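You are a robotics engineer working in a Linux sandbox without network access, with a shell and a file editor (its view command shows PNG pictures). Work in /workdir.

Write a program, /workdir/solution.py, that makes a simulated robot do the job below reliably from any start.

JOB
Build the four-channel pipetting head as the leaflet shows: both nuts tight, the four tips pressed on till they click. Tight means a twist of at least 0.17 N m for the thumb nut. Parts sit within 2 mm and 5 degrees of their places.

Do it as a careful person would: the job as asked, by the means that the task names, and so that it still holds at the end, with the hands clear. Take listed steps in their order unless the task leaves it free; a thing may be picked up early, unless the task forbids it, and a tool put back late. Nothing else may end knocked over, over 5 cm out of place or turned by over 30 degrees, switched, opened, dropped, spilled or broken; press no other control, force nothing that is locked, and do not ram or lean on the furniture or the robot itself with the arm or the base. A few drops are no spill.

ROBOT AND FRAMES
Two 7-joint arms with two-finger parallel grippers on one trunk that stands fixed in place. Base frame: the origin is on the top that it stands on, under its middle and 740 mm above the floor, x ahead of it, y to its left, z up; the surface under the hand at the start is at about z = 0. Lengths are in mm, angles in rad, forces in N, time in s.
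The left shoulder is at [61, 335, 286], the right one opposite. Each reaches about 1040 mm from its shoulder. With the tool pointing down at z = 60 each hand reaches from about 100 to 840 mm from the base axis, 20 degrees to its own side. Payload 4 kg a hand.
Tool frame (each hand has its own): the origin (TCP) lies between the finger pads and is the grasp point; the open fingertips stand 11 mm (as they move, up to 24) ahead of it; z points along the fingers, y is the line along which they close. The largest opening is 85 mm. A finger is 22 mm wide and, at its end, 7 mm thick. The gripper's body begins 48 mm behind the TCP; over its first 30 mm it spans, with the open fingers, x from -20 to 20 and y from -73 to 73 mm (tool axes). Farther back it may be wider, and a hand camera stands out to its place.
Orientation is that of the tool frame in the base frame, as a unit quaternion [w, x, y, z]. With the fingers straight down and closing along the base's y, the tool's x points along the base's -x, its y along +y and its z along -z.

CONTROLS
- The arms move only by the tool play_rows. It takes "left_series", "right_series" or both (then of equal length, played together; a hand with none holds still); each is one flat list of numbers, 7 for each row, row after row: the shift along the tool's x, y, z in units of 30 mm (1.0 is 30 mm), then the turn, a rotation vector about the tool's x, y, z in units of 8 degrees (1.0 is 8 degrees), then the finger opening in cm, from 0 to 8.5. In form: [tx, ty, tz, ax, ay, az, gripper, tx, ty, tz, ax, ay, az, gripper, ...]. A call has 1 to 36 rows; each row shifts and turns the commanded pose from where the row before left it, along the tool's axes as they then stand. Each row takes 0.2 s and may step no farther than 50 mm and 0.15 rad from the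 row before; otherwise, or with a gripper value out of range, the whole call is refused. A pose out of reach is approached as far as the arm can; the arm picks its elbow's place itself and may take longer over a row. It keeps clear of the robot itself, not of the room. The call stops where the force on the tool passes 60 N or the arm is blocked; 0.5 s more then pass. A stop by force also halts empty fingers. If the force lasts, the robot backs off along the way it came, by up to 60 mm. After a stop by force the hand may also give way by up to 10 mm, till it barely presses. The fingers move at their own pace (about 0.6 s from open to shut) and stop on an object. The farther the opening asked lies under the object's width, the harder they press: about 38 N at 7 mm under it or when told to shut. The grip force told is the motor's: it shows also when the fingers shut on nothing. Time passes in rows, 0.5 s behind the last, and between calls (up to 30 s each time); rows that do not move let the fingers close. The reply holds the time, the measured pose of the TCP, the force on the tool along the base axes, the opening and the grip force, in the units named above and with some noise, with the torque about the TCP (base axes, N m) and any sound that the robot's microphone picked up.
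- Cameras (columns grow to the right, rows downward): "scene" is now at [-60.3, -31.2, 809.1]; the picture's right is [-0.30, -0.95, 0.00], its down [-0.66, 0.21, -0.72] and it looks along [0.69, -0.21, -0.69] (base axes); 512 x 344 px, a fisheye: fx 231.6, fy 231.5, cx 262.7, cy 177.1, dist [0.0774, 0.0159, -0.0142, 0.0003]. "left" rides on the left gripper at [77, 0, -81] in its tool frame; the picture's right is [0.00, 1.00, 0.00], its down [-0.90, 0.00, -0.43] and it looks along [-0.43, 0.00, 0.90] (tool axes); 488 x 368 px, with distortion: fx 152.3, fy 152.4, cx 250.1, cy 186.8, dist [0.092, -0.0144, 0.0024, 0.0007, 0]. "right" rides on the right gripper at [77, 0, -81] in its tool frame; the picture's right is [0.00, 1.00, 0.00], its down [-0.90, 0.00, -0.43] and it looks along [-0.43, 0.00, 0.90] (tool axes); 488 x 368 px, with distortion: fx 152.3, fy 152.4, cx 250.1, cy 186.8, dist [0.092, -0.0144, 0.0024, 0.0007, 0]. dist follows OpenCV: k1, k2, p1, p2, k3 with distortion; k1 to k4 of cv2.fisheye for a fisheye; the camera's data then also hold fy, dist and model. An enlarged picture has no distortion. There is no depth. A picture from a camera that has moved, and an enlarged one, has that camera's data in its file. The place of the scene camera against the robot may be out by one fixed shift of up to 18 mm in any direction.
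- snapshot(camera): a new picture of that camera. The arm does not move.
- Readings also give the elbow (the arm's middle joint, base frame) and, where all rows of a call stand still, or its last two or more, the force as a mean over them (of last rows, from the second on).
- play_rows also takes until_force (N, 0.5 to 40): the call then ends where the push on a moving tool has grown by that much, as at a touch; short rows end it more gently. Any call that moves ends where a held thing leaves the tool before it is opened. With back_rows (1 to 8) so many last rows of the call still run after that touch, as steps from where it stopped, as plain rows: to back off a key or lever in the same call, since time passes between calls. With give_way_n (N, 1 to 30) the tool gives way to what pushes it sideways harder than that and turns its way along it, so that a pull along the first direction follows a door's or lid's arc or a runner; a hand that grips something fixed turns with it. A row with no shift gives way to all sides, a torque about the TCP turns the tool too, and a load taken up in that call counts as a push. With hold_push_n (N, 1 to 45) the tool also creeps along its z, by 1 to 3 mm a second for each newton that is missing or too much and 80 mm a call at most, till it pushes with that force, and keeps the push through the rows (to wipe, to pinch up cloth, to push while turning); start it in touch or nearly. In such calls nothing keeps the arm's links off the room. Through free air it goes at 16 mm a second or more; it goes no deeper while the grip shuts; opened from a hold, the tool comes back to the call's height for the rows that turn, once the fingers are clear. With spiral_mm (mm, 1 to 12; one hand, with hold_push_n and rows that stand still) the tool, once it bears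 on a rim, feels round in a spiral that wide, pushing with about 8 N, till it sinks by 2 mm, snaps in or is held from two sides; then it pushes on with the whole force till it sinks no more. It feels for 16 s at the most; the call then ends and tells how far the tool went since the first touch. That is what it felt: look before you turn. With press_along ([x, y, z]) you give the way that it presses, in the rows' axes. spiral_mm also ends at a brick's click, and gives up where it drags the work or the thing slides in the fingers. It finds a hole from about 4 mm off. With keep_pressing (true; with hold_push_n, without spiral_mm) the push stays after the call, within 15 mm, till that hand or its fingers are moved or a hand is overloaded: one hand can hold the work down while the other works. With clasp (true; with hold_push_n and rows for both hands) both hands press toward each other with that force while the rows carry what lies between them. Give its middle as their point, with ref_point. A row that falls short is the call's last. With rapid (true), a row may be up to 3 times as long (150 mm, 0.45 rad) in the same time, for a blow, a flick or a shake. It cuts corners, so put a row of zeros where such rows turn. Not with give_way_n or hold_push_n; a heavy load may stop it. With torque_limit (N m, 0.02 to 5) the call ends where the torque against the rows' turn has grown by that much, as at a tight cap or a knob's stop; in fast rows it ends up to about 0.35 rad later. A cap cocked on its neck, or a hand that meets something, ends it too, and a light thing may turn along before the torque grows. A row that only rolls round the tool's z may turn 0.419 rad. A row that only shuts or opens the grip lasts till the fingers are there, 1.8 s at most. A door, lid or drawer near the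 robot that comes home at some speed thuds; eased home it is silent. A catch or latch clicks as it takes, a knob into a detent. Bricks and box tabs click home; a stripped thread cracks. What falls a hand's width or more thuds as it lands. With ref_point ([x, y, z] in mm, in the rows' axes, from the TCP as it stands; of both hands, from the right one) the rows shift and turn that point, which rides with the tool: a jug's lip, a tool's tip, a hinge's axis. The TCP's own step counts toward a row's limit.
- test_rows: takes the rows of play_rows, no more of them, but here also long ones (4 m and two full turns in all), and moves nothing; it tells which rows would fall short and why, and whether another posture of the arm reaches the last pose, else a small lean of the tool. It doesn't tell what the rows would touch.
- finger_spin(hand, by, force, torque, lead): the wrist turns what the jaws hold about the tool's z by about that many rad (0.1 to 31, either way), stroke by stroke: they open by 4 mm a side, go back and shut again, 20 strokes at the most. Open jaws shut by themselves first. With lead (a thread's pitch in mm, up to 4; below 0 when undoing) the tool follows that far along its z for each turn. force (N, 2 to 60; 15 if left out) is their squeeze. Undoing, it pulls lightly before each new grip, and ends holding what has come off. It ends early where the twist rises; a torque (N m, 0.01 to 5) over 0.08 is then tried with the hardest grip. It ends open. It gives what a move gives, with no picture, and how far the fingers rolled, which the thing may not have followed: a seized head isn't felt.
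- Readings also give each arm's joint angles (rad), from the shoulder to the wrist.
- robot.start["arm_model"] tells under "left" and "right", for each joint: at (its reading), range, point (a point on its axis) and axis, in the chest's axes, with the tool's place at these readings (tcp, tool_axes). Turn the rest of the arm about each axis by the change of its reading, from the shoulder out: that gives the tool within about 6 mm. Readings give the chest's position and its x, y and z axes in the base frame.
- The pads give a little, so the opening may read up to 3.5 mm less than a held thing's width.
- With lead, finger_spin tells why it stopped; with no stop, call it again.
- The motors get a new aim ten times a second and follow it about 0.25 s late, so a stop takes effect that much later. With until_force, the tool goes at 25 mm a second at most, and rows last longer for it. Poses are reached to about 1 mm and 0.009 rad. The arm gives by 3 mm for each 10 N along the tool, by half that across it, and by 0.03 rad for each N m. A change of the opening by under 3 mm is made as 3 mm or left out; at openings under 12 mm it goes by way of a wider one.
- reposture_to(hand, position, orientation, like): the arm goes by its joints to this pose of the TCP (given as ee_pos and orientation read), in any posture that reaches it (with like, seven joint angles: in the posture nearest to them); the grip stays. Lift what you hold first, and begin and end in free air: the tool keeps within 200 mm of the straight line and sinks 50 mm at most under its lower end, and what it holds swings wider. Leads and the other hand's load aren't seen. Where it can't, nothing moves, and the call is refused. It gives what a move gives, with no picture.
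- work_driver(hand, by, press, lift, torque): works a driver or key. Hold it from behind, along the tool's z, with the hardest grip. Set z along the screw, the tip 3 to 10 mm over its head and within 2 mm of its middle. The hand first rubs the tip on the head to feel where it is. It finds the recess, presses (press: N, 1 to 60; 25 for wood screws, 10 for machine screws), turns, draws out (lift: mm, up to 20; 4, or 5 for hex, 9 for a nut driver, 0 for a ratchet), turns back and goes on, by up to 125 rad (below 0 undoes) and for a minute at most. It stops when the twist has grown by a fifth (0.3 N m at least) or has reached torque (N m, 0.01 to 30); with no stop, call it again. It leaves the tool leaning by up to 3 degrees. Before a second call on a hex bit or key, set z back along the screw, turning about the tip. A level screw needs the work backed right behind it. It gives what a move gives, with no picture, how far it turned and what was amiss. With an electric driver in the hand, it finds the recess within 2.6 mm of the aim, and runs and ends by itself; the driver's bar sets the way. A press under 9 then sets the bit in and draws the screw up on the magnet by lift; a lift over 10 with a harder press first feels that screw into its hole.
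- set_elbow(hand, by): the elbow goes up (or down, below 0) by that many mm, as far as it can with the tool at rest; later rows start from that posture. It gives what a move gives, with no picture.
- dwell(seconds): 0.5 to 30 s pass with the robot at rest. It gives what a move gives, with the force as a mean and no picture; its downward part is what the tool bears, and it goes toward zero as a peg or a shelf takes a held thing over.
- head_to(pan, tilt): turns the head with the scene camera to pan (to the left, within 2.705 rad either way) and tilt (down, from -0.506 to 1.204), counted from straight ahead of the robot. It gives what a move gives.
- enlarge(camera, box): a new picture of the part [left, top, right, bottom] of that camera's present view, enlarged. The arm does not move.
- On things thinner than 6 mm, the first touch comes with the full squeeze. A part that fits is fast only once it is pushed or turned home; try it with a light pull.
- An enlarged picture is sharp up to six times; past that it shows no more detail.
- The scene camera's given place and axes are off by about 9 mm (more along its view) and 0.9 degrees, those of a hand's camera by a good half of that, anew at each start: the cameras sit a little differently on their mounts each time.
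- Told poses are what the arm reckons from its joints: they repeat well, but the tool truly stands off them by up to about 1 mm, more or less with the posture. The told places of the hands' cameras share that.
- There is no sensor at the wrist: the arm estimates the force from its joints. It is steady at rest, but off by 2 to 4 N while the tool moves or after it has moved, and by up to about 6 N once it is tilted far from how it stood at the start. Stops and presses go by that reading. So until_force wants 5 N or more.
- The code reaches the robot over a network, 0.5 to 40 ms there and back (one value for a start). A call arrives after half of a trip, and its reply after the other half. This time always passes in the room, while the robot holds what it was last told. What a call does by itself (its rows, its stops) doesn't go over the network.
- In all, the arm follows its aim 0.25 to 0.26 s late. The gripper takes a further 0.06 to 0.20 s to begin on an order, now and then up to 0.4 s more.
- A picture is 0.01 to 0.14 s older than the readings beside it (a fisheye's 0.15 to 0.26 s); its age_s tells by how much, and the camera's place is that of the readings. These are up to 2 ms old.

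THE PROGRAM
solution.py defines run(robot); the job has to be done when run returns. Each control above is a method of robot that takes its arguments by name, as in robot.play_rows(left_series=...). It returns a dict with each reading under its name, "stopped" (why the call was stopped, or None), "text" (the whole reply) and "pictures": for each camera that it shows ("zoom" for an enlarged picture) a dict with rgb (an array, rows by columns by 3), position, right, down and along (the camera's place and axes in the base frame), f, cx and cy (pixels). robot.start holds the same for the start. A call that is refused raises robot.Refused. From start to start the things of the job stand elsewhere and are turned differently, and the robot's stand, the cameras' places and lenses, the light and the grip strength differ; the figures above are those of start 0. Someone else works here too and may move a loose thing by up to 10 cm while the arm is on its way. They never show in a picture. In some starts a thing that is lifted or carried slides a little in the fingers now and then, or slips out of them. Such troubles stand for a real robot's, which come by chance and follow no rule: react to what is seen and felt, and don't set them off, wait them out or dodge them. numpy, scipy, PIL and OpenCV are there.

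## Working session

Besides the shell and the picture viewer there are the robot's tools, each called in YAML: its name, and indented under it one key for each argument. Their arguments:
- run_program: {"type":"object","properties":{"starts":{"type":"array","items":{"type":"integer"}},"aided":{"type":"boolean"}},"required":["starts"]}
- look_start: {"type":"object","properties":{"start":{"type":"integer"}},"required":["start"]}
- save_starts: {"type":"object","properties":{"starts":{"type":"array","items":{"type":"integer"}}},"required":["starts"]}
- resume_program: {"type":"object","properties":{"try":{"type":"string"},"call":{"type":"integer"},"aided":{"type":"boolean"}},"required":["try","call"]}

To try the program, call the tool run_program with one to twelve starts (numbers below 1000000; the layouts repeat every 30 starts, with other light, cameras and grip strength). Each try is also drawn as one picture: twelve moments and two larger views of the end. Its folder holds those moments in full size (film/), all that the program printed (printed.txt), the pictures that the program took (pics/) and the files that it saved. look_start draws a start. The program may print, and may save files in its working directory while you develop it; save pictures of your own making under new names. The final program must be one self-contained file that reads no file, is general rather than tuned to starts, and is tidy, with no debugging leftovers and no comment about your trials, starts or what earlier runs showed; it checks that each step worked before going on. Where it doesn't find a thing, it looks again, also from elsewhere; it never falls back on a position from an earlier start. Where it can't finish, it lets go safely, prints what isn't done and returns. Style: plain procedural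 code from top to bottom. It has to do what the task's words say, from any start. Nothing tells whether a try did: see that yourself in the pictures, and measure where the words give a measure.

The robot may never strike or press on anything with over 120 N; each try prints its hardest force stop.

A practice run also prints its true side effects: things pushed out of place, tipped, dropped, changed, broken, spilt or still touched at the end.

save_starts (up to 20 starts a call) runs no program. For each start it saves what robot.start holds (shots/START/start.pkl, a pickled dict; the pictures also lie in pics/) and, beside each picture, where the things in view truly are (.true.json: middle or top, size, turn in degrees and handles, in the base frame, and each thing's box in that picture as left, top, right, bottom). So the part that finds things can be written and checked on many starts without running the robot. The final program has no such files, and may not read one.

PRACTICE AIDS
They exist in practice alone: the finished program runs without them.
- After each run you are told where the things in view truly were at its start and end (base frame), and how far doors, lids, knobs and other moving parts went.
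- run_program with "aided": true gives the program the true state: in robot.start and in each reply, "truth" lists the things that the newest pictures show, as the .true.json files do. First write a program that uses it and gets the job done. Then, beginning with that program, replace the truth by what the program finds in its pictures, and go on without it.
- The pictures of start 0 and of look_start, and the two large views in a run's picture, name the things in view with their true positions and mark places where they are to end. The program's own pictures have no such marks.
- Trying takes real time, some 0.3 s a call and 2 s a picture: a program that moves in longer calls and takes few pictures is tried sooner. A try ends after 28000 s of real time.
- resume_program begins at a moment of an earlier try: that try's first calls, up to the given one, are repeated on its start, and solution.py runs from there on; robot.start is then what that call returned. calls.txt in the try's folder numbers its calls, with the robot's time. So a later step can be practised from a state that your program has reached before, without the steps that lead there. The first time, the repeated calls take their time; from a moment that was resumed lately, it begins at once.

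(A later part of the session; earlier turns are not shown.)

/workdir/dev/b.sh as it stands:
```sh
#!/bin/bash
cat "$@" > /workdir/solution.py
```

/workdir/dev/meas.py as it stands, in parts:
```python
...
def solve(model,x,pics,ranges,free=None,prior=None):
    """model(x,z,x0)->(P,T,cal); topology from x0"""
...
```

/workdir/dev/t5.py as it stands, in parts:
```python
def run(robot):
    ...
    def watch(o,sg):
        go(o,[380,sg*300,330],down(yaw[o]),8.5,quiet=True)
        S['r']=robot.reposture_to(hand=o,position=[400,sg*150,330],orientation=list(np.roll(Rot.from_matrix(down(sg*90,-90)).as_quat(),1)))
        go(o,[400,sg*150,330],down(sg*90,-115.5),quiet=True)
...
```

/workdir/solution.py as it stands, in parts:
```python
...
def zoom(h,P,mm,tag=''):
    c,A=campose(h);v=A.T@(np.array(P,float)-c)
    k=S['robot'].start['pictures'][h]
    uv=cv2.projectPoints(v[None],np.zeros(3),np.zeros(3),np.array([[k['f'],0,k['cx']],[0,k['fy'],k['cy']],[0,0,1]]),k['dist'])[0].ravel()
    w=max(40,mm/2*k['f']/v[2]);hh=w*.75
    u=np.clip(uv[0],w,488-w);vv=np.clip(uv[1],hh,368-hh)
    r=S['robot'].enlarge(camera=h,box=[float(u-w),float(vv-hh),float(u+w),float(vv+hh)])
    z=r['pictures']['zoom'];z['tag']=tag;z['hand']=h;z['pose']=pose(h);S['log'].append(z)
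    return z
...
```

View /tmp/m.png

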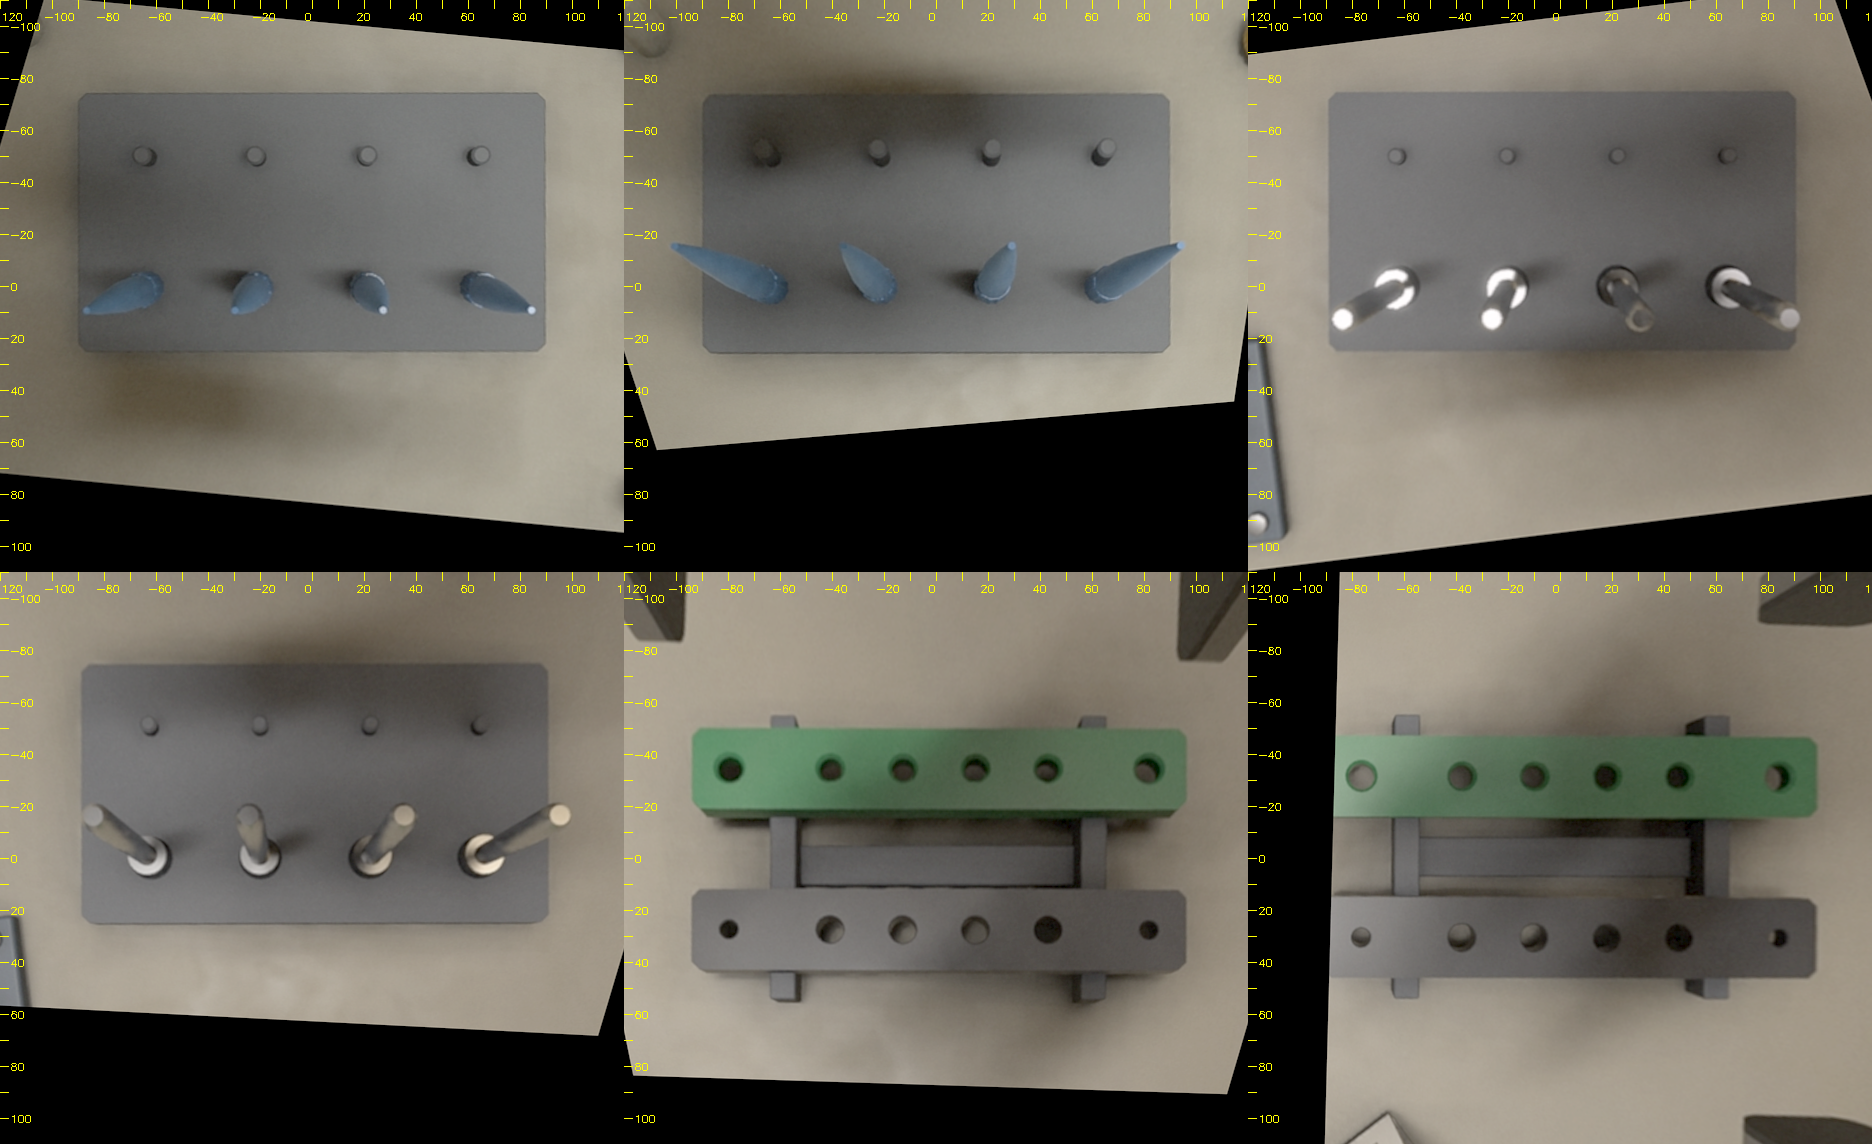

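View /tmp/m2.png

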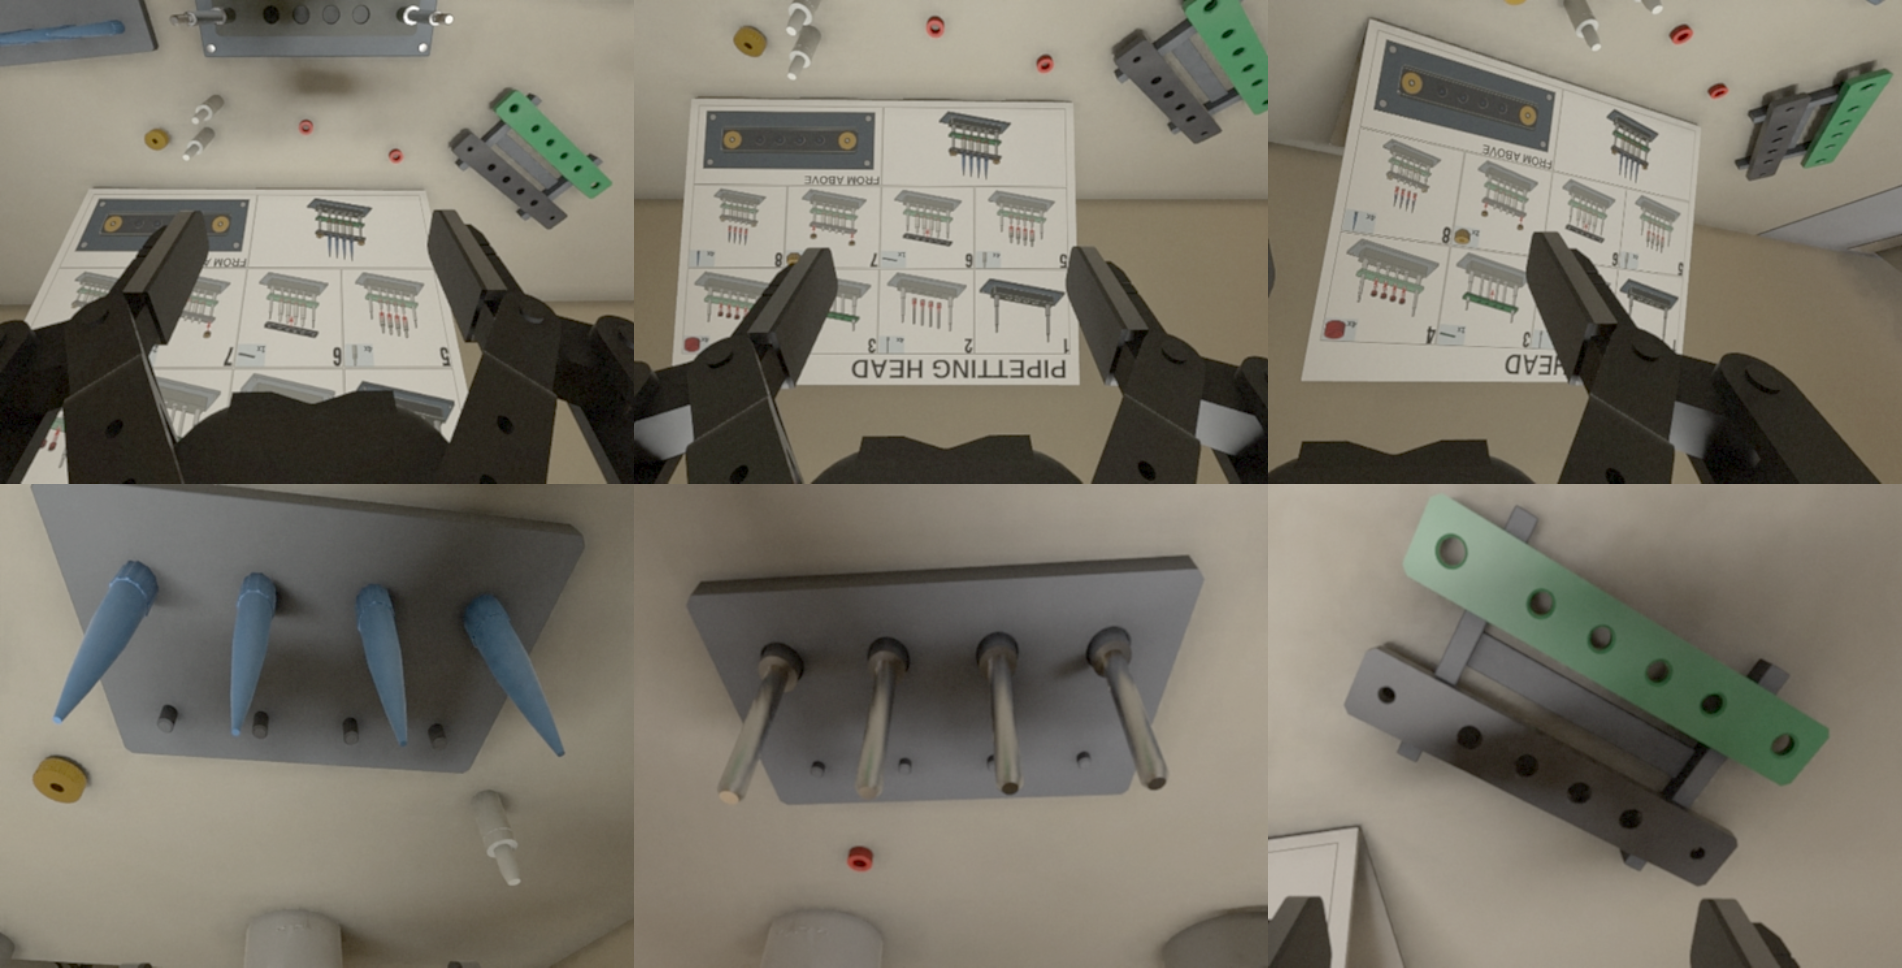

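```bash
cd /workdir
mkdir -p src; cat > src/a_head.py <<'E'
"""Builds the four-channel pipetting head. Lengths are in mm, angles in rad, poses are 4 x 4 matrices."""
from types import SimpleNamespace

import cv2
import numpy as np
from scipy.spatial.transform import Rotation

HANDS = ("left", "right")
SIDE = {"left": 1, "right": -1}
UP = np.array([0.0, 0.0, 1.0])

# The head, measured from the middle of its foot plate: x runs along the row of channels.
CHANNELS = (-40.5, -13.5, 13.5, 40.5)
STUDS = (-78.0, 78.0)
BLOCK_TOP, STUD_TOP, PISTON_TOP = 30.0, 141.5, 101.0
SEAT = {"piston": 18.0, "guide": 61.0, "ring": 69.0, "cylinder": 78.0, "clamp": 119.3, "nut": 127.3, "tip": 128.0}
RACK_TOP = 12.0
RACK_PLACES = (-63.0, -21.0, 21.0, 63.0)

# Round parts as (radius, height) outlines, from the foot outward, up and in again.
PROFILE = {
    "piston": [(0, 0), (7, 0), (7, 16), (4, 16), (4, 80.5), (2.6, 83), (0, 83)],
    "ring": [(4.3, 0.8), (5, 0), (7.6, 0), (7.6, 9), (5, 9), (4.3, 8.2)],
    "cylinder": [(0, 32), (4.3, 32), (4.3, 1), (5.3, 0), (8, 0), (8, 41), (4.4, 41), (4.4, 55.5), (3, 63.3), (0, 63.3)],
    "nut": [(3, 0.9), (3.9, 0), (8, 0), (8, 4), (11.9, 4), (11.9, 14), (3.1, 14)],
    "tip": [(0, 16), (4.7, 16), (4.7, 0), (6.2, 0), (6.2, 16), (5.6, 16), (4.9, 42), (0.8, 84), (0, 84)],
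    "stud": [(0, 30), (6.3, 30), (6.3, 61), (4.4, 61), (4.4, 118.5), (3.6, 119.3), (3, 119.3), (3, 140.3), (2, 141.5),
             (0, 141.5)],
}
PLATE_HOLES = {"guide": (5.6, 6.0), "clamp": (5.4, 3.8)}


class Trouble(Exception):
    """A step went wrong; the job may try it again."""


# ---------------------------------------------------------------- geometry

def frame(position=(0, 0, 0), turn=(0, 0, 0)):
    pose = np.eye(4)
    pose[:3, :3] = Rotation.from_rotvec(turn).as_matrix()
    pose[:3, 3] = position
    return pose


def inverse(pose):
    back = np.eye(4)
    back[:3, :3] = pose[:3, :3].T
    back[:3, 3] = -pose[:3, 3] @ pose[:3, :3]
    return back


def apply(pose, points):
    return np.asarray(points, float) @ pose[:3, :3].T + pose[:3, 3]


def shifted(pose, by):
    moved = pose.copy()
    moved[:3, 3] += by
    return moved


def turn_of(pose):
    return Rotation.from_matrix(pose[:3, :3]).as_rotvec()


def unit(vectors):
    return vectors / (np.linalg.norm(vectors, axis=-1, keepdims=True) + 1e-12)


def heading(vector):
    return np.arctan2(vector[1], vector[0])


def tilt_of(pose):
    return np.arccos(np.clip(pose[2, 2], -1, 1))


def blend(start, end, share):
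    pose = start @ frame(turn=share * turn_of(inverse(start) @ end))
    pose[:3, 3] = start[:3, 3] + share * (end[:3, 3] - start[:3, 3])
    return pose


def tool_pose(position, yaw, lean=0.0):
    """Fingers down; at yaw 0 the camera is on the robot's side, and a positive lean lowers the camera."""
    return frame(position, (0, 0, yaw)) @ frame(turn=(0, np.pi - lean, 0))


E
cat > src/b_motion.py <<'E'
# ---------------------------------------------------------------- moving the hands

def measured(job, hand):
    w, x, y, z = job.reading[hand + "_orientation"]
    return frame(job.reading[hand + "_ee_pos"], Rotation.from_quat([x, y, z, w]).as_rotvec())


def rows_for(job, hand, path):
    rows, at = [], job.aim[hand]
    for pose in path:
        step = inverse(at) @ pose
        rows += [*(step[:3, 3] / 30), *(turn_of(step) / np.radians(8)), job.opening[hand] / 10]
        at = pose
    return [float(value) for value in rows]


def play(job, hand, path, rest=0, **options):
    """Plays a row for each pose, then still rows. Tells why the robot stopped, or None."""
    path = list(path) + [path[-1] if len(path) else job.aim[hand]] * rest
    for first in range(0, len(path), 36):
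        part = path[first:first + 36]
        job.reading = job.robot.play_rows(**{hand + "_series": rows_for(job, hand, part)}, **options)
        job.aim[hand] = part[-1]
        if job.reading["stopped"]:
            job.aim[hand] = measured(job, hand)
            return job.reading["stopped"]
    return None


def line(start, end, step=40.0, turn=0.12):
    """Poses along a straight way, gently begun and ended."""
    way = np.linalg.norm(end[:3, 3] - start[:3, 3])
    angle = np.linalg.norm(turn_of(inverse(start) @ end))
    count = int(np.ceil(max(way / step, angle / turn, 0.01)))
    shares = np.cumsum([0.4, *[1] * (count - 1), 0.6 if count == 1 else 0.8, *([0.3] * (count > 1))])
    return [blend(start, end, share) for share in shares / shares[-1]]


def move(job, hand, *goals, step=40.0, rest=0):
    """Goes through free air by way of the goals."""
    path, at = [], job.aim[hand]
    for goal in goals:
        path += line(at, goal, step)
        at = goal
    stopped = play(job, hand, path, rest)
    now = measured(job, hand)
    off = inverse(at) @ now
    far = np.linalg.norm(off[:3, 3]) > 4 or np.linalg.norm(turn_of(off)) > 0.03
    if far or rest:
        job.aim[hand] = blend(at, now, 1.0 if far else 0.4)
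    if stopped or far:
        raise Trouble(f"the {hand} hand did not get to {np.round(at[:3, 3])} ({stopped})")


def set_fingers(job, hand, opening):
    job.opening[hand] = opening
    play(job, hand, [], 3)
    return job.reading[hand + "_opening"]


E
cat > src/c_vision.py <<'E'
# ---------------------------------------------------------------- pictures

def make_view(rgb, camera, told, f, centre):
    """A pinhole picture; told is the camera's pose as the robot reckons it."""
    light = cv2.GaussianBlur(np.log(rgb.astype(np.float32) + 12), (0, 0), 0.8)
    return SimpleNamespace(rgb=rgb, light=light, camera=camera, told=told, f=f, centre=np.array(centre, float), field={})


def told_pose(picture):
    pose = np.eye(4)
    pose[:3] = np.transpose([picture[key] for key in ("right", "down", "along", "position")])
    return frame(pose[:3, 3], turn_of(pose))


def enlarge(job, camera, box):
    picture = job.robot.enlarge(camera=camera, box=[float(edge) for edge in box])["pictures"]["zoom"]
    return make_view(picture["rgb"], camera, told_pose(picture), picture["f"], (picture["cx"], picture["cy"]))


def camera_pose(job, view):
    return view.told @ job.correction[view.camera]


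def project(job, view, points):
    local = apply(inverse(camera_pose(job, view)), points)
    return local[..., :2] / np.maximum(local[..., 2:], 1.0) * view.f + view.centre


def look_at(job, hand, point, width):
    """An enlarged picture of the hand's camera, about so many mm wide around the point."""
    lens = job.robot.start["pictures"][hand]
    height, span = lens["rgb"].shape[:2]
    local = apply(inverse(measured(job, hand) @ job.mount[hand] @ job.correction[hand]), point)
    local[2] = max(local[2], 20.0)
    matrix = np.array([[lens["f"], 0, lens["cx"]], [0, lens["fy"], lens["cy"]], [0, 0, 1]])
    pixel = cv2.projectPoints(local[None], np.zeros(3), np.zeros(3), matrix, np.array(lens["dist"], float))[0].ravel()
    half = np.clip(width / 2 * lens["f"] / local[2], span / 12, span / 2.05) * np.array([1, height / span])
    pixel = np.clip(pixel, half, [span, height] - half)
    return enlarge(job, hand, [*(pixel - half), *(pixel + half)])


# ---------------------------------------------------------------- outlines
# An outline is an array of rows (point, tangent, shade). Shade 1 means that the picture is darker to the tangent's
# left, seen from above; 0 that either side may be.

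def circle(centre, radius, gap, shade=0):
    count = max(10, int(2 * np.pi * radius / gap))
    angle = np.arange(count) * 2 * np.pi / count
    cos, sin, zero = np.cos(angle), np.sin(angle), np.zeros(count)
    return np.column_stack([centre + radius * np.column_stack([cos, sin, zero]), -sin, cos, zero, zero + shade])


def segment(start, end, gap, shade=0):
    start, end = np.array(start, float), np.array(end, float)
    count = max(1, int(np.linalg.norm(end - start) / gap))
    points = start + (np.arange(count)[:, None] + 0.5) / count * (end - start)
    return np.column_stack([points, np.tile([*unit(end - start), shade], (count, 1))])


def slab_outline(length, width, low, high, eye, gap, shade=0):
    """The top edges of a slab and the foot of each side that faces the eye."""
    edges = []
    for x, y in ((1, 0), (0, 1), (-1, 0), (0, -1)):
        middle = np.array([x * length, y * width, 0]) / 2
        half = np.array([-y * (length - 9), x * (width - 9), 0]) / 2
        facing = (eye - middle) @ [x, y, 0] > 0
        if facing and low is not None:
            edges.append(segment(middle - half + low * UP, middle + half + low * UP, gap, shade))
        edges.append(segment(middle - half + high * UP, middle + half + high * UP, gap, 0 if facing else shade))
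    return np.vstack(edges)


def section_of(profile):
    section = np.zeros((1500, 130), np.uint8)
    cv2.fillPoly(section, [np.round(np.array(profile) * 10).astype(np.int32) + [0, 10]], 1)
    section = cv2.copyMakeBorder(section, 0, 0, 2, 0, cv2.BORDER_REFLECT)
    return cv2.erode(section, np.ones((3, 3), np.uint8))[:, 2:]


SECTION = {kind: section_of(profile) for kind, profile in PROFILE.items()}


def round_outline(kind, eye, gap):
    """The rims and flanks of a round part that the eye can see."""
    profile = np.array(PROFILE[kind], float)
    edges = []
    for before, here, after in zip(np.roll(profile, 1, 0), profile, np.roll(profile, -1, 0)):
        if here[0] > 0 and unit(here - before) @ unit(after - here) < 0.9:
            edges.append(circle(here[1] * UP, here[0], gap))
        wide, rise = after - here
        if rise > 2:
            cosine = (here[0] + wide / rise * (eye[2] - here[1])) / max(np.hypot(*eye[:2]), 1e-6)
            for sign in (-1, 1) * bool(abs(cosine) < 1):
                angle = heading(eye) + sign * np.arccos(cosine)
                out = np.array([np.cos(angle), np.sin(angle), 0])
                steep = np.linalg.norm(np.cross(unit(eye - here[1] * UP), UP))
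                edges.append(segment(here[0] * out + here[1] * UP, after[0] * out + after[1] * UP, gap / max(steep, 0.2)))
    edges = np.vstack(edges)
    rays = edges[:, None, :3] + unit(eye - edges[:, None, :3]) * np.geomspace(0.4, 90, 36)[:, None]
    across = np.clip(np.hypot(rays[..., 0], rays[..., 1]) * 10 + 0.5, 0, 129).astype(int)
    along = np.clip(rays[..., 2] * 10 + 10.5, 0, 1499).astype(int)
    return edges[~SECTION[kind][along, across].any(axis=1)]


def outline(kind, eye, gap):
    """What an eye at this place, in the thing's own frame, sees of it."""
    if kind in PROFILE:
        return round_outline(kind, eye, gap)
    if kind in PLATE_HOLES:
        channel, stud = PLATE_HOLES[kind]
        holes = [circle([x, 0, 8], stud if x in STUDS else channel, gap) for x in CHANNELS + STUDS]
        return np.vstack([slab_outline(184, 30, 0, 8, eye, 2 * gap), *holes])
    if kind == "rack":
        return slab_outline(180, 100, 0, RACK_TOP, eye, 2 * gap, 1)
    holes = [circle([x, 0, BLOCK_TOP], 7.95, gap, 1) for x in CHANNELS]
    block = slab_outline(184, 36, None, BLOCK_TOP, eye, 2 * gap)
    return np.vstack([slab_outline(229.7, 79.7, 0, 6.7, eye, 2 * gap, 1), block, *holes])


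def placed_outline(job, view, kind, pose, pixels=3.0):
    """The outline in the base frame, with points some pixels apart, and the unit normals in the picture."""
    eye = apply(inverse(pose), camera_pose(job, view)[:3, 3])
    depth = apply(inverse(camera_pose(job, view)), pose[:3, 3])[2]
    edges = outline(kind, eye, max(0.5, pixels * depth / view.f))
    points = apply(pose, edges[:, :3])
    along = unit(project(job, view, points + 0.01 * edges[:, 3:6] @ pose[:3, :3].T) - project(job, view, points))
    return points, along[:, ::-1] * [-1, 1], edges[:, 6]


# ---------------------------------------------------------------- matching outlines to pictures

def edge_field(view, blur):
    """For each pixel the direction of its edge as (cos, sin) of twice the angle, of length 0 where there is none."""
    if blur not in view.field:
        dx = cv2.Sobel(view.light, cv2.CV_32F, 1, 0, scale=1 / 8)
        dy = cv2.Sobel(view.light, cv2.CV_32F, 0, 1, scale=1 / 8)
        xx, yy, xy = (dx * dx).sum(2), (dy * dy).sum(2), (dx * dy).sum(2)
        floor = 6 * np.median((xx + yy)[view.rgb.any(axis=2)]) + 0.012 ** 2
        field = np.dstack([xx - yy, 2 * xy]) / (xx + yy + floor)[..., None]
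        field = cv2.GaussianBlur(field, (0, 0), blur)
        field[[0, -1]] = field[:, [0, -1]] = 0
        view.field[blur] = field
    return view.field[blur]


def edge_scores(job, view, kind, pose, shifts, blur=1.0):
    """How well the picture shows the outline, from 0 to 1, for each shift of the pose."""
    points, normals, _ = placed_outline(job, view, kind, pose, 2 + 2 * blur)
    field = edge_field(view, blur)
    pixels = np.rint(project(job, view, points + np.asarray(shifts)[:, None])).astype(int)
    seen = field[np.clip(pixels[..., 1], 0, field.shape[0] - 1), np.clip(pixels[..., 0], 0, field.shape[1] - 1)]
    double = np.column_stack([normals[:, 0] ** 2 - normals[:, 1] ** 2, 2 * normals[:, 0] * normals[:, 1]])
    return (seen * double).sum(axis=2).mean(axis=1)


def search(job, views, kind, poses, reach, axes=((1, 0, 0), (0, 1, 0))):
    """The best of the poses, each shifted within reach along the axes, and its score."""
    best = (-1.0, poses[0])
    size = min(apply(inverse(camera_pose(job, view)), poses[0][:3, 3])[2] / view.f for view in views)
    pitch = max(size, reach / 20)
    blur = float(max(1, round(0.6 * pitch / size)))
    steps = np.arange(-np.ceil(reach / pitch), np.ceil(reach / pitch) + 1) * pitch
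    shifts = np.stack(np.meshgrid(*[steps] * len(axes)), -1).reshape(-1, len(axes)) @ np.array(axes, float)
    shifts = shifts[np.linalg.norm(shifts, axis=1) <= reach + 1e-6]
    for pose in poses:
        scores = np.mean([edge_scores(job, view, kind, pose, shifts, blur) for view in views], axis=0)
        if scores.max() > best[0]:
            best = (float(scores.max()), shifted(pose, shifts[scores.argmax()]))
    return best[1], best[0]


def nearest_edges(view, pixels, normals, shade, reach):
    """How far along each normal the picture's edge lies, in pixels, and how much that is to be trusted."""
    steps = np.arange(-reach - 1, reach + 1.01, 0.5)
    strip = 0
    for aside in (-1.5, 0, 1.5):
        spots = (pixels + aside * normals[:, ::-1] * [1, -1])[:, None] + steps[:, None] * normals[:, None]
        strip = strip + cv2.remap(view.light, spots.astype(np.float32), None, cv2.INTER_CUBIC, None, cv2.BORDER_REPLICATE) / 3
    change = strip[:, 2:] - strip[:, :-2]
    strength = np.where(shade[:, None] * change.sum(axis=2) < 0, 0, np.linalg.norm(change, axis=2))
    left, middle, right = strength[:, :-2], strength[:, 1:-1], strength[:, 2:]
    merit = np.where((middle > left) & (middle >= right), np.sqrt(middle) * np.exp(-0.85 * (steps[2:-2] / reach) ** 2), 0)
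    pick = np.arange(len(pixels)), merit.argmax(axis=1)
    offset = steps[2:-2][pick[1]] + (left - right)[pick] / np.minimum((left - 2 * middle + right)[pick], -1e-9) / 4
    inside = np.all((pixels > 3) & (pixels < np.array(view.rgb.shape[1::-1]) - 4), axis=1)
    trust = inside * (merit[pick] > 0) * (middle[pick] > 0.02) * np.minimum(middle[pick] / 0.08, 1)
    return np.where(trust > 0, offset, 0), trust


def fit(job, views, kind, pose, free, reaches=(5, 3, 2, 2), calibrate=False):
    """Fits the pose to the pictures' edges. free lists the twists (shift, turn about the thing's origin) allowed,
    each as long as it is likely to be. With calibrate, the camera's place on its mount is fitted too.
    Gives the pose and the share of the outline that lies on edges."""
    free = np.array(free, float).reshape(-1, 6)
    mount = np.diag([8, 8, 8, 0.012, 0.012, 0.012]) if calibrate else np.zeros((0, 6))
    total = np.zeros(len(free) + len(mount))
    for reach in reaches:
        slopes, offsets, trusts = [], [], []
        for view in views:
            points, normals, shade = placed_outline(job, view, kind, pose)
            pixels = project(job, view, points)
            offset, trust = nearest_edges(view, pixels, normals, shade, reach)
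            camera = camera_pose(job, view)
            flows = [twist[:3] + np.cross(twist[3:], points - pose[:3, 3]) for twist in free]
            flows += [-camera[:3, :3] @ twist[:3] - np.cross(camera[:3, :3] @ twist[3:], points - camera[:3, 3])
                      for twist in mount]
            slopes.append(((project(job, view, points + 1e-3 * np.array(flows)) - pixels) * normals).sum(axis=2).T / 1e-3)
            offsets.append(offset)
            trusts.append(trust)
        slope, offset, trust = np.vstack(slopes), np.concatenate(offsets), np.concatenate(trusts)
        change = np.zeros(len(total))
        for _ in range(8):
            weight = trust / (1 + ((offset - slope @ change) / max(0.6, reach / 4)) ** 2)
            change = np.linalg.solve(slope.T @ (slope * weight[:, None]) + 4 * np.eye(len(total)),
                                     slope.T @ (weight * offset) - 4 * total)
        total += change
        twist = change[:len(free)] @ free
        pose = shifted(frame(pose[:3, 3], twist[3:]) @ shifted(pose, -pose[:3, 3]), twist[:3])
        if calibrate:
            twist = change[len(free):] @ mount
            job.correction[views[0].camera] = job.correction[views[0].camera] @ frame(twist[:3], twist[3:])
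    return pose, float(np.mean((trust > 0) & (np.abs(offset - slope @ change) < 1.0)))


def twists(shifts=(), turns=()):
    return [[*shift, 0, 0, 0] for shift in shifts] + [[0, 0, 0, *turn] for turn in turns]


SLIDE = twists([(5, 0, 0), (0, 5, 0)])
SLIDE_AND_TURN = SLIDE + twists(turns=[(0, 0, 0.1)])


E
cat > dev/dbg.py <<'E'
# ---- dev helpers
import pickle,os
np.set_printoptions(precision=2,suppress=True,linewidth=220)
_N=[0]
def overlay(job,view,items,scale=1.5):
    im=cv2.resize((255*(view.rgb/255.)**.6).astype('u1'),None,fx=scale,fy=scale,interpolation=cv2.INTER_CUBIC)
    for kind,pose in items:
        P=placed_outline(job,view,kind,pose,4)[0]
        for u,v in (project(job,view,P)+.5)*scale-.5:
            if 0<=u<im.shape[1]-1 and 0<=v<im.shape[0]-1: im[int(round(v)),int(round(u))]=(255,0,255);im[int(v):int(v)+2,int(u):int(u)+2]=(255,0,255)
    return im
def show(job,view,items,tag):
    _N[0]+=1;im=overlay(job,view,items);cv2.putText(im,tag,(5,20),0,.6,(255,255,0),2)
    os.makedirs('dbg',exist_ok=True);cv2.imwrite(f'dbg/{_N[0]:03d}_{tag.split()[0]}.jpg',im[...,::-1])
E
cat > dev/t7.py <<'E'
def begin(robot):
    job=SimpleNamespace(robot=robot,reading=robot.start,aim={},opening={},mount={},correction={})
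    for h in HANDS:
        job.aim[h]=measured(job,h);job.opening[h]=85
        job.mount[h]=inverse(job.aim[h])@told_pose(robot.start['pictures'][h])
    job.base={}
    for h in HANDS:
        x=np.load(f'/workdir/dev/cal_{h}.npy')
        job.correction[h]=frame(x[12:15],x[15:18]/1000)
        job.base[h]=frame([x[0],x[1],x[6]-30],[0,0,np.radians(x[3])])
    return job
rad=np.radians
def state(job,h,tag):
    r=job.reading;print('  ',tag,np.array(r[h+'_ee_pos']),'F',r[h+'_ft_force'],'open',r[h+'_opening'],r[h+'_finger_force'],r['stopped'],[l for l in r['text'].split('\n') if not l.startswith(('left_','right_','chest','head','clock','left joints','right joints'))])
GR={'piston':(81,24,0),'ring':(25.5,30,9),'cylinder':(45,30,9),'nut':(26.5,40,17),'tip':(48,26,4),'guide':(21,44,23),'clamp':(21,44,23)}
def pick(job,h,kind,xy,z,yaw,pyaw=0):
    up,wide,tight=GR[kind];job.opening[h]=wide
    dz=job.base[h][2,3]
    pose=frame([*xy,z+dz],[0,0,rad(pyaw)])
    at=job.aim[h]
    hover=tool_pose([*xy,z+up+(50 if kind!='tip' else 70)],rad(yaw))
    move(job,h,shifted(at,[0,0,250-at[2,3]]),shifted(hover,[0,0,250-hover[2,3]]),hover,rest=3)
    plate=kind in PLATE_HOLES
    v=look_at(job,h,pose[:3,3]+[0,0,max(p[1] for p in PROFILE[kind])/2 if not plate else 8],200 if plate else 90 if up>30 else 50)
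    p,s=search(job,[v],kind,[pose],4)
    p,q=fit(job,[v],kind,p,SLIDE_AND_TURN if plate else SLIDE)
    print(kind,'seen',p[:3,3]-pose[:3,3],round(s,2),round(q,2));show(job,v,[(kind,p)],kind)
    if plate: yaw+=np.degrees(heading(p[:3,0])-rad(pyaw)+np.pi)%360-180
    g=tool_pose(p[:3,3]+[0,0,up],rad(yaw))
    move(job,h,shifted(g,[0,0,15]),g,step=15,rest=2)
    set_fingers(job,h,tight);state(job,h,'grip')
    hold=inverse(measured(job,h))@p;hold[1,3]=0
    move(job,h,shifted(job.aim[h],[0,0,25]),step=10,rest=2)
    v=look_at(job,h,(measured(job,h)@hold)[:3,3]+[0,0,max(p[1] for p in PROFILE[kind])/2 if not plate else 8],200 if plate else 110 if up>30 else 50)
    T=v.told@inverse(job.mount[h]);p0=T@hold
    p,q=fit(job,[v],kind,p0,twists([T[:3,0]*2,T[:3,1]*2,T[:3,2]*2],[T[:3,1]*.03,T[:3,0]*.03]+([T[:3,2]*.03] if plate else [])))
    d=inverse(T)@p;print('   hold',hold[:3,3],'seen',d[:3,3],turn_of(d@inverse(hold))*1000,round(q,2));show(job,v,[(kind,p)],kind+' held')
    return hold
def put(job,h,kind,hold,x,yaw,top):
    B=job.base[h];at=job.aim[h]
    R=tool_pose([0,0,0],heading(B[:3,0])+rad(yaw-90))
    seat=apply(B,[x,0,SEAT[kind]])
    goal=shifted(R,seat-R[:3,:3]@hold[:3,3])
    hover=shifted(goal,[0,0,top-SEAT[kind]+4])
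    move(job,h,shifted(at,[0,0,250-at[2,3]]),shifted(hover,[0,0,250-hover[2,3]]),shifted(hover,[0,0,10]),rest=2)
    move(job,h,hover,rest=2);state(job,h,f'hover {kind} err {measured(job,h)[:3,3]-hover[:3,3]}')
    return goal
def lower(job,h,goal,force=8,step=2,**kw):
    n=int(np.ceil(np.linalg.norm(goal[:3,3]-job.aim[h][:3,3])/step));a=job.aim[h]
    play(job,h,[blend(a,goal,(i+1)/n) for i in range(n)],until_force=force,**kw)
    state(job,h,f'lower {measured(job,h)[:3,3]-goal[:3,3]}')
def leave(job,h,kind):
    set_fingers(job,h,GR[kind][1]);state(job,h,'open')
    at=job.aim[h];move(job,h,shifted(at,[0,0,20]),shifted(at,[0,0,255-at[2,3]]))
def park(job,h): move(job,h,shifted(job.aim[h],[0,0,10]),tool_pose([350,SIDE[h]*350,280],SIDE[h]*np.pi/2))
def run(robot):
    job=begin(robot)
    for h in HANDS: park(job,h)
    h='left'
    for x,xy in zip(CHANNELS[::-1],[(276,128),(281,169),(286,211),(291,253)]):
        hold=pick(job,h,'piston',xy,4,83);g=put(job,h,'piston',hold,x,90,30)
        lower(job,h,shifted(g,[0,0,-6]));leave(job,h,'piston')
    hold=pick(job,h,'guide',(469,223),14,52,52);g=put(job,h,'guide',hold,0,90,141.5)
    for z in (50,30,-2): lower(job,h,shifted(g,[0,0,z]),10,3)
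    leave(job,h,'guide')
    for x,xy in zip(CHANNELS[::-1],[(447,-59),(484,47),(161,266)][:2]):
        hold=pick(job,h,'ring',xy,0,60);g=put(job,h,'ring',hold,x,90,101)
        lower(job,h,shifted(g,[0,0,20]));lower(job,h,shifted(g,[0,0,-2]),step=4);leave(job,h,'ring')
    park(job,h);h='right'
    for x,xy,yaw in zip(CHANNELS[::-1],[(228,-55),(418,-157)],(-90,-70)):
        hold=pick(job,h,'cylinder',xy,0,yaw);g=put(job,h,'cylinder',hold,x,-90,101)
        lower(job,h,shifted(g,[0,0,10]));lower(job,h,shifted(g,[0,0,-2]),step=4);leave(job,h,'cylinder')
    park(job,h);h='left'
    hold=pick(job,h,'clamp',(516,186),14,52,52);g=put(job,h,'clamp',hold,0,90,141.5)
    for z in (15,-2): lower(job,h,shifted(g,[0,0,z]),10,2)
    leave(job,h,'clamp')
    park(job,h);h='right'
    hold=pick(job,h,'nut',(237,-173.4),0,-90);g=put(job,h,'nut',hold,-78,-90,141.5)
    lower(job,h,shifted(g,[0,0,5]),6,1)
    robot.head_to(pan=0,tilt=1.0);robot.enlarge(camera='scene',box=[230,110,320,200])
E
dev/b.sh src/a_head.py src/b_motion.py src/c_vision.py dev/dbg.py dev/t7.py
```

```text
(no output)
```

run_program:
  starts: [0]
  aided: true

```text
start 0: the program ran to its end; ended at 278 s after 133 calls; force stops 0; side effects: ph nut1 is still touched; picture: runs/012_start0/film.png
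truly, at the start (base frame, mm): piston middle [291.0, 253.0, 46.0], turned 83.0 degrees; seal ring middle [282.0, 45.0, 8.0], turned -56.0 degrees; cylinder middle [255.0, -422.0, 32.0], turned -51.0 degrees; piston middle [286.0, 211.0, 46.0], turned 83.0 degrees; seal ring middle [447.0, -59.0, 5.0], turned 108.0 degrees; cylinder middle [418.0, -157.0, 32.0], turned -79.0 degrees; piston middle [281.0, 169.0, 46.0], turned 83.0 degrees; cylinder middle [228.0, -55.0, 32.0], turned -164.0 degrees; piston middle [276.0, 128.0, 46.0], turned 83.0 degrees; seal ring middle [484.0, 47.0, 5.0], turned -108.0 degrees; cylinder middle [456.0, -173.0, 32.0], turned -114.0 degrees; guide plate middle [469.0, 223.0, 18.0], turned -128.0 degrees; clamp plate middle [516.0, 186.0, 18.0], turned -128.0 degrees; pipette tip middle [341.0, -235.0, 54.0], turned 95.0 degrees; pipette tip middle [345.0, -277.0, 54.0], turned 95.0 degrees; pipette tip middle [349.0, -319.0, 54.0], turned 95.0 degrees
truly, at the end (base frame, mm): piston middle [330.0, -85.0, 62.0], turned 90.0 degrees; seal ring middle [282.0, 45.0, 8.0], turned -56.0 degrees; piston middle [330.0, -58.0, 62.0], turned 90.0 degrees; seal ring middle [330.0, -4.0, 75.0], turned 138.0 degrees; cylinder middle [330.0, -31.0, 111.0], turned -98.0 degrees; piston middle [330.0, -31.0, 62.0], turned 90.0 degrees; cylinder middle [330.0, -4.0, 111.0], turned -164.0 degrees; piston middle [330.0, -4.0, 62.0], turned 90.0 degrees; seal ring middle [330.0, -31.0, 75.0], turned -78.0 degrees; cylinder middle [456.0, -173.0, 32.0], turned -114.0 degrees; guide plate middle [330.0, -45.0, 66.0], turned -90.0 degrees; clamp plate middle [330.0, -45.0, 124.0], turned -90.0 degrees; pipette tip middle [341.0, -235.0, 54.0],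 turned 95.0 degrees; pipette tip middle [345.0, -277.0, 54.0], turned 95.0 degrees; pipette tip middle [349.0, -319.0, 54.0], turned 95.0 degrees; pipette tip middle [352.0, -361.0, 54.0], turned 95.0 degrees
 25.4 None []
   lower [ 0.12 -0.21  2.9 ] [329.8 -29.7  97.3] F [0.5, 3.6, 6.9] open 15.9 25.9 None []
   open [329.5 -29.6  97.3] F [0.5, 2.0, -0.1] open 29.6 0.1 None []
cylinder seen [1.52 0.74 0.  ] 0.61 0.77
   grip [229.1 -54.5  43.4] F [0.7, 0.9, 0.8] open 15.6 27.3 None []
   hold [ 0.36  0.   44.66] seen [-1.91 -0.3  45.49] [ -4.07 -11.53  -0.01] 0.69
   hover cylinder err [-0.29  0.15 -0.3 ] [331.8  -4.  148.1] F [0.7, 1.8, -0.8] open 15.6 27.1 None []
   lower [ 0.01  0.15 -0.1 ] [332.1  -4.  131.3] F [0.8, 0.8, 0.5] open 15.6 27.2 None []
   lower [0.21 0.35 3.1 ] [332.3  -3.8 122.5] F [0.5, -1.1, 7.9] open 15.6 26.7 None []
   open [332.2  -3.8 122.4] F [0.9, 0.5, 0.0] open 29.6 0.1 None []
cylinder seen [1.97 0.59 0.  ] 0.63 0.76
   grip [ 419.4 -156.7   42.7] F [1.1, 1.8, -0.9] open 15.6 26.2 None []
   hold [ 0.08  0.   43.96] seen [-1.72 -0.22 44.02] [  1.16 -17.48   0.02] 0.69
   hover cylinder err [ 0.01 -0.63 -0.3 ] [332.  -31.5 147.4] F [-0.3, 1.4, -1.2] open 15.6 25.8 None []
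   lower [ 0.61 -0.13  0.2 ] [332.6 -31.  130.9] F [0.3, 1.9, -0.7] open 15.6 26.2 None []
   lower [0.21 0.37 3.1 ] [332.2 -30.5 121.8] F [-0.4, 1.5, 0.2] open 15.6 25.8 stopped in row 3 (right hand): the force on the tool changed by as much as was asked; the commanded pose now lies on the row's line, as far along as the tool got ["stopped in row 3 (right hand): the force on the tool changed by as much as was asked; the commanded pose now lies on the row's line, as far along as the tool got"]
   open [332.2 -30.5 121.7] F [-0.2, 1.4, -0.5] open 30.0 0.2 None []
clamp seen [-0.35  1.98  0.  ] 0.64 0.75
   grip [515.5 187.5  36. ] F [0.0, -0.1, 0.3] open 30.0 37.9 None []
   hold [-0.51  0.   20.66] seen [-0.16  1.28 21.89] [0.03 2.75 0.3 ] 0.71
   hover clamp err [0.22 0.17 0.1 ] [329.9 -43.5 167.6] F [0.0, 1.2, -0.1] open 30.0 37.3 None []
   lower [-0.08 -0.03 -1.1 ] [329.6 -43.7 155.2] F [1.0, 1.3, -0.4] open 30.0 37.5 None []
   lower [ 0.12 -0.33  2.5 ] [329.8 -44.  141.8] F [-0.7, 0.8, 3.5] open 30.0 38.0 None []
   open [329.8 -43.8 141.9] F [0.6, 0.1, 0.6] open 44.8 0.2 None []
nut seen [ 0.04 -1.07  0.  ] 0.57 0.6
   grip [ 236.6 -174.    25.2] F [1.5, 0.9, -1.2] open 23.6 29.5 None []
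   hold [-0.47  0.   26.46] seen [-0.19  0.27 25.9 ] [-2.7  -0.08 -0.01] 0.53
   hover nut err [0.12 0.12 0.2 ] [ 331.8 -121.7  170.9] F [1.0, 1.2, -0.2] open 23.6 29.7 None []
   lower [-0.98 -0.88  1.  ] [ 330.7 -122.7  158.5] F [-1.5, -0.3, 1.6] open 23.6 29.3 None []
```

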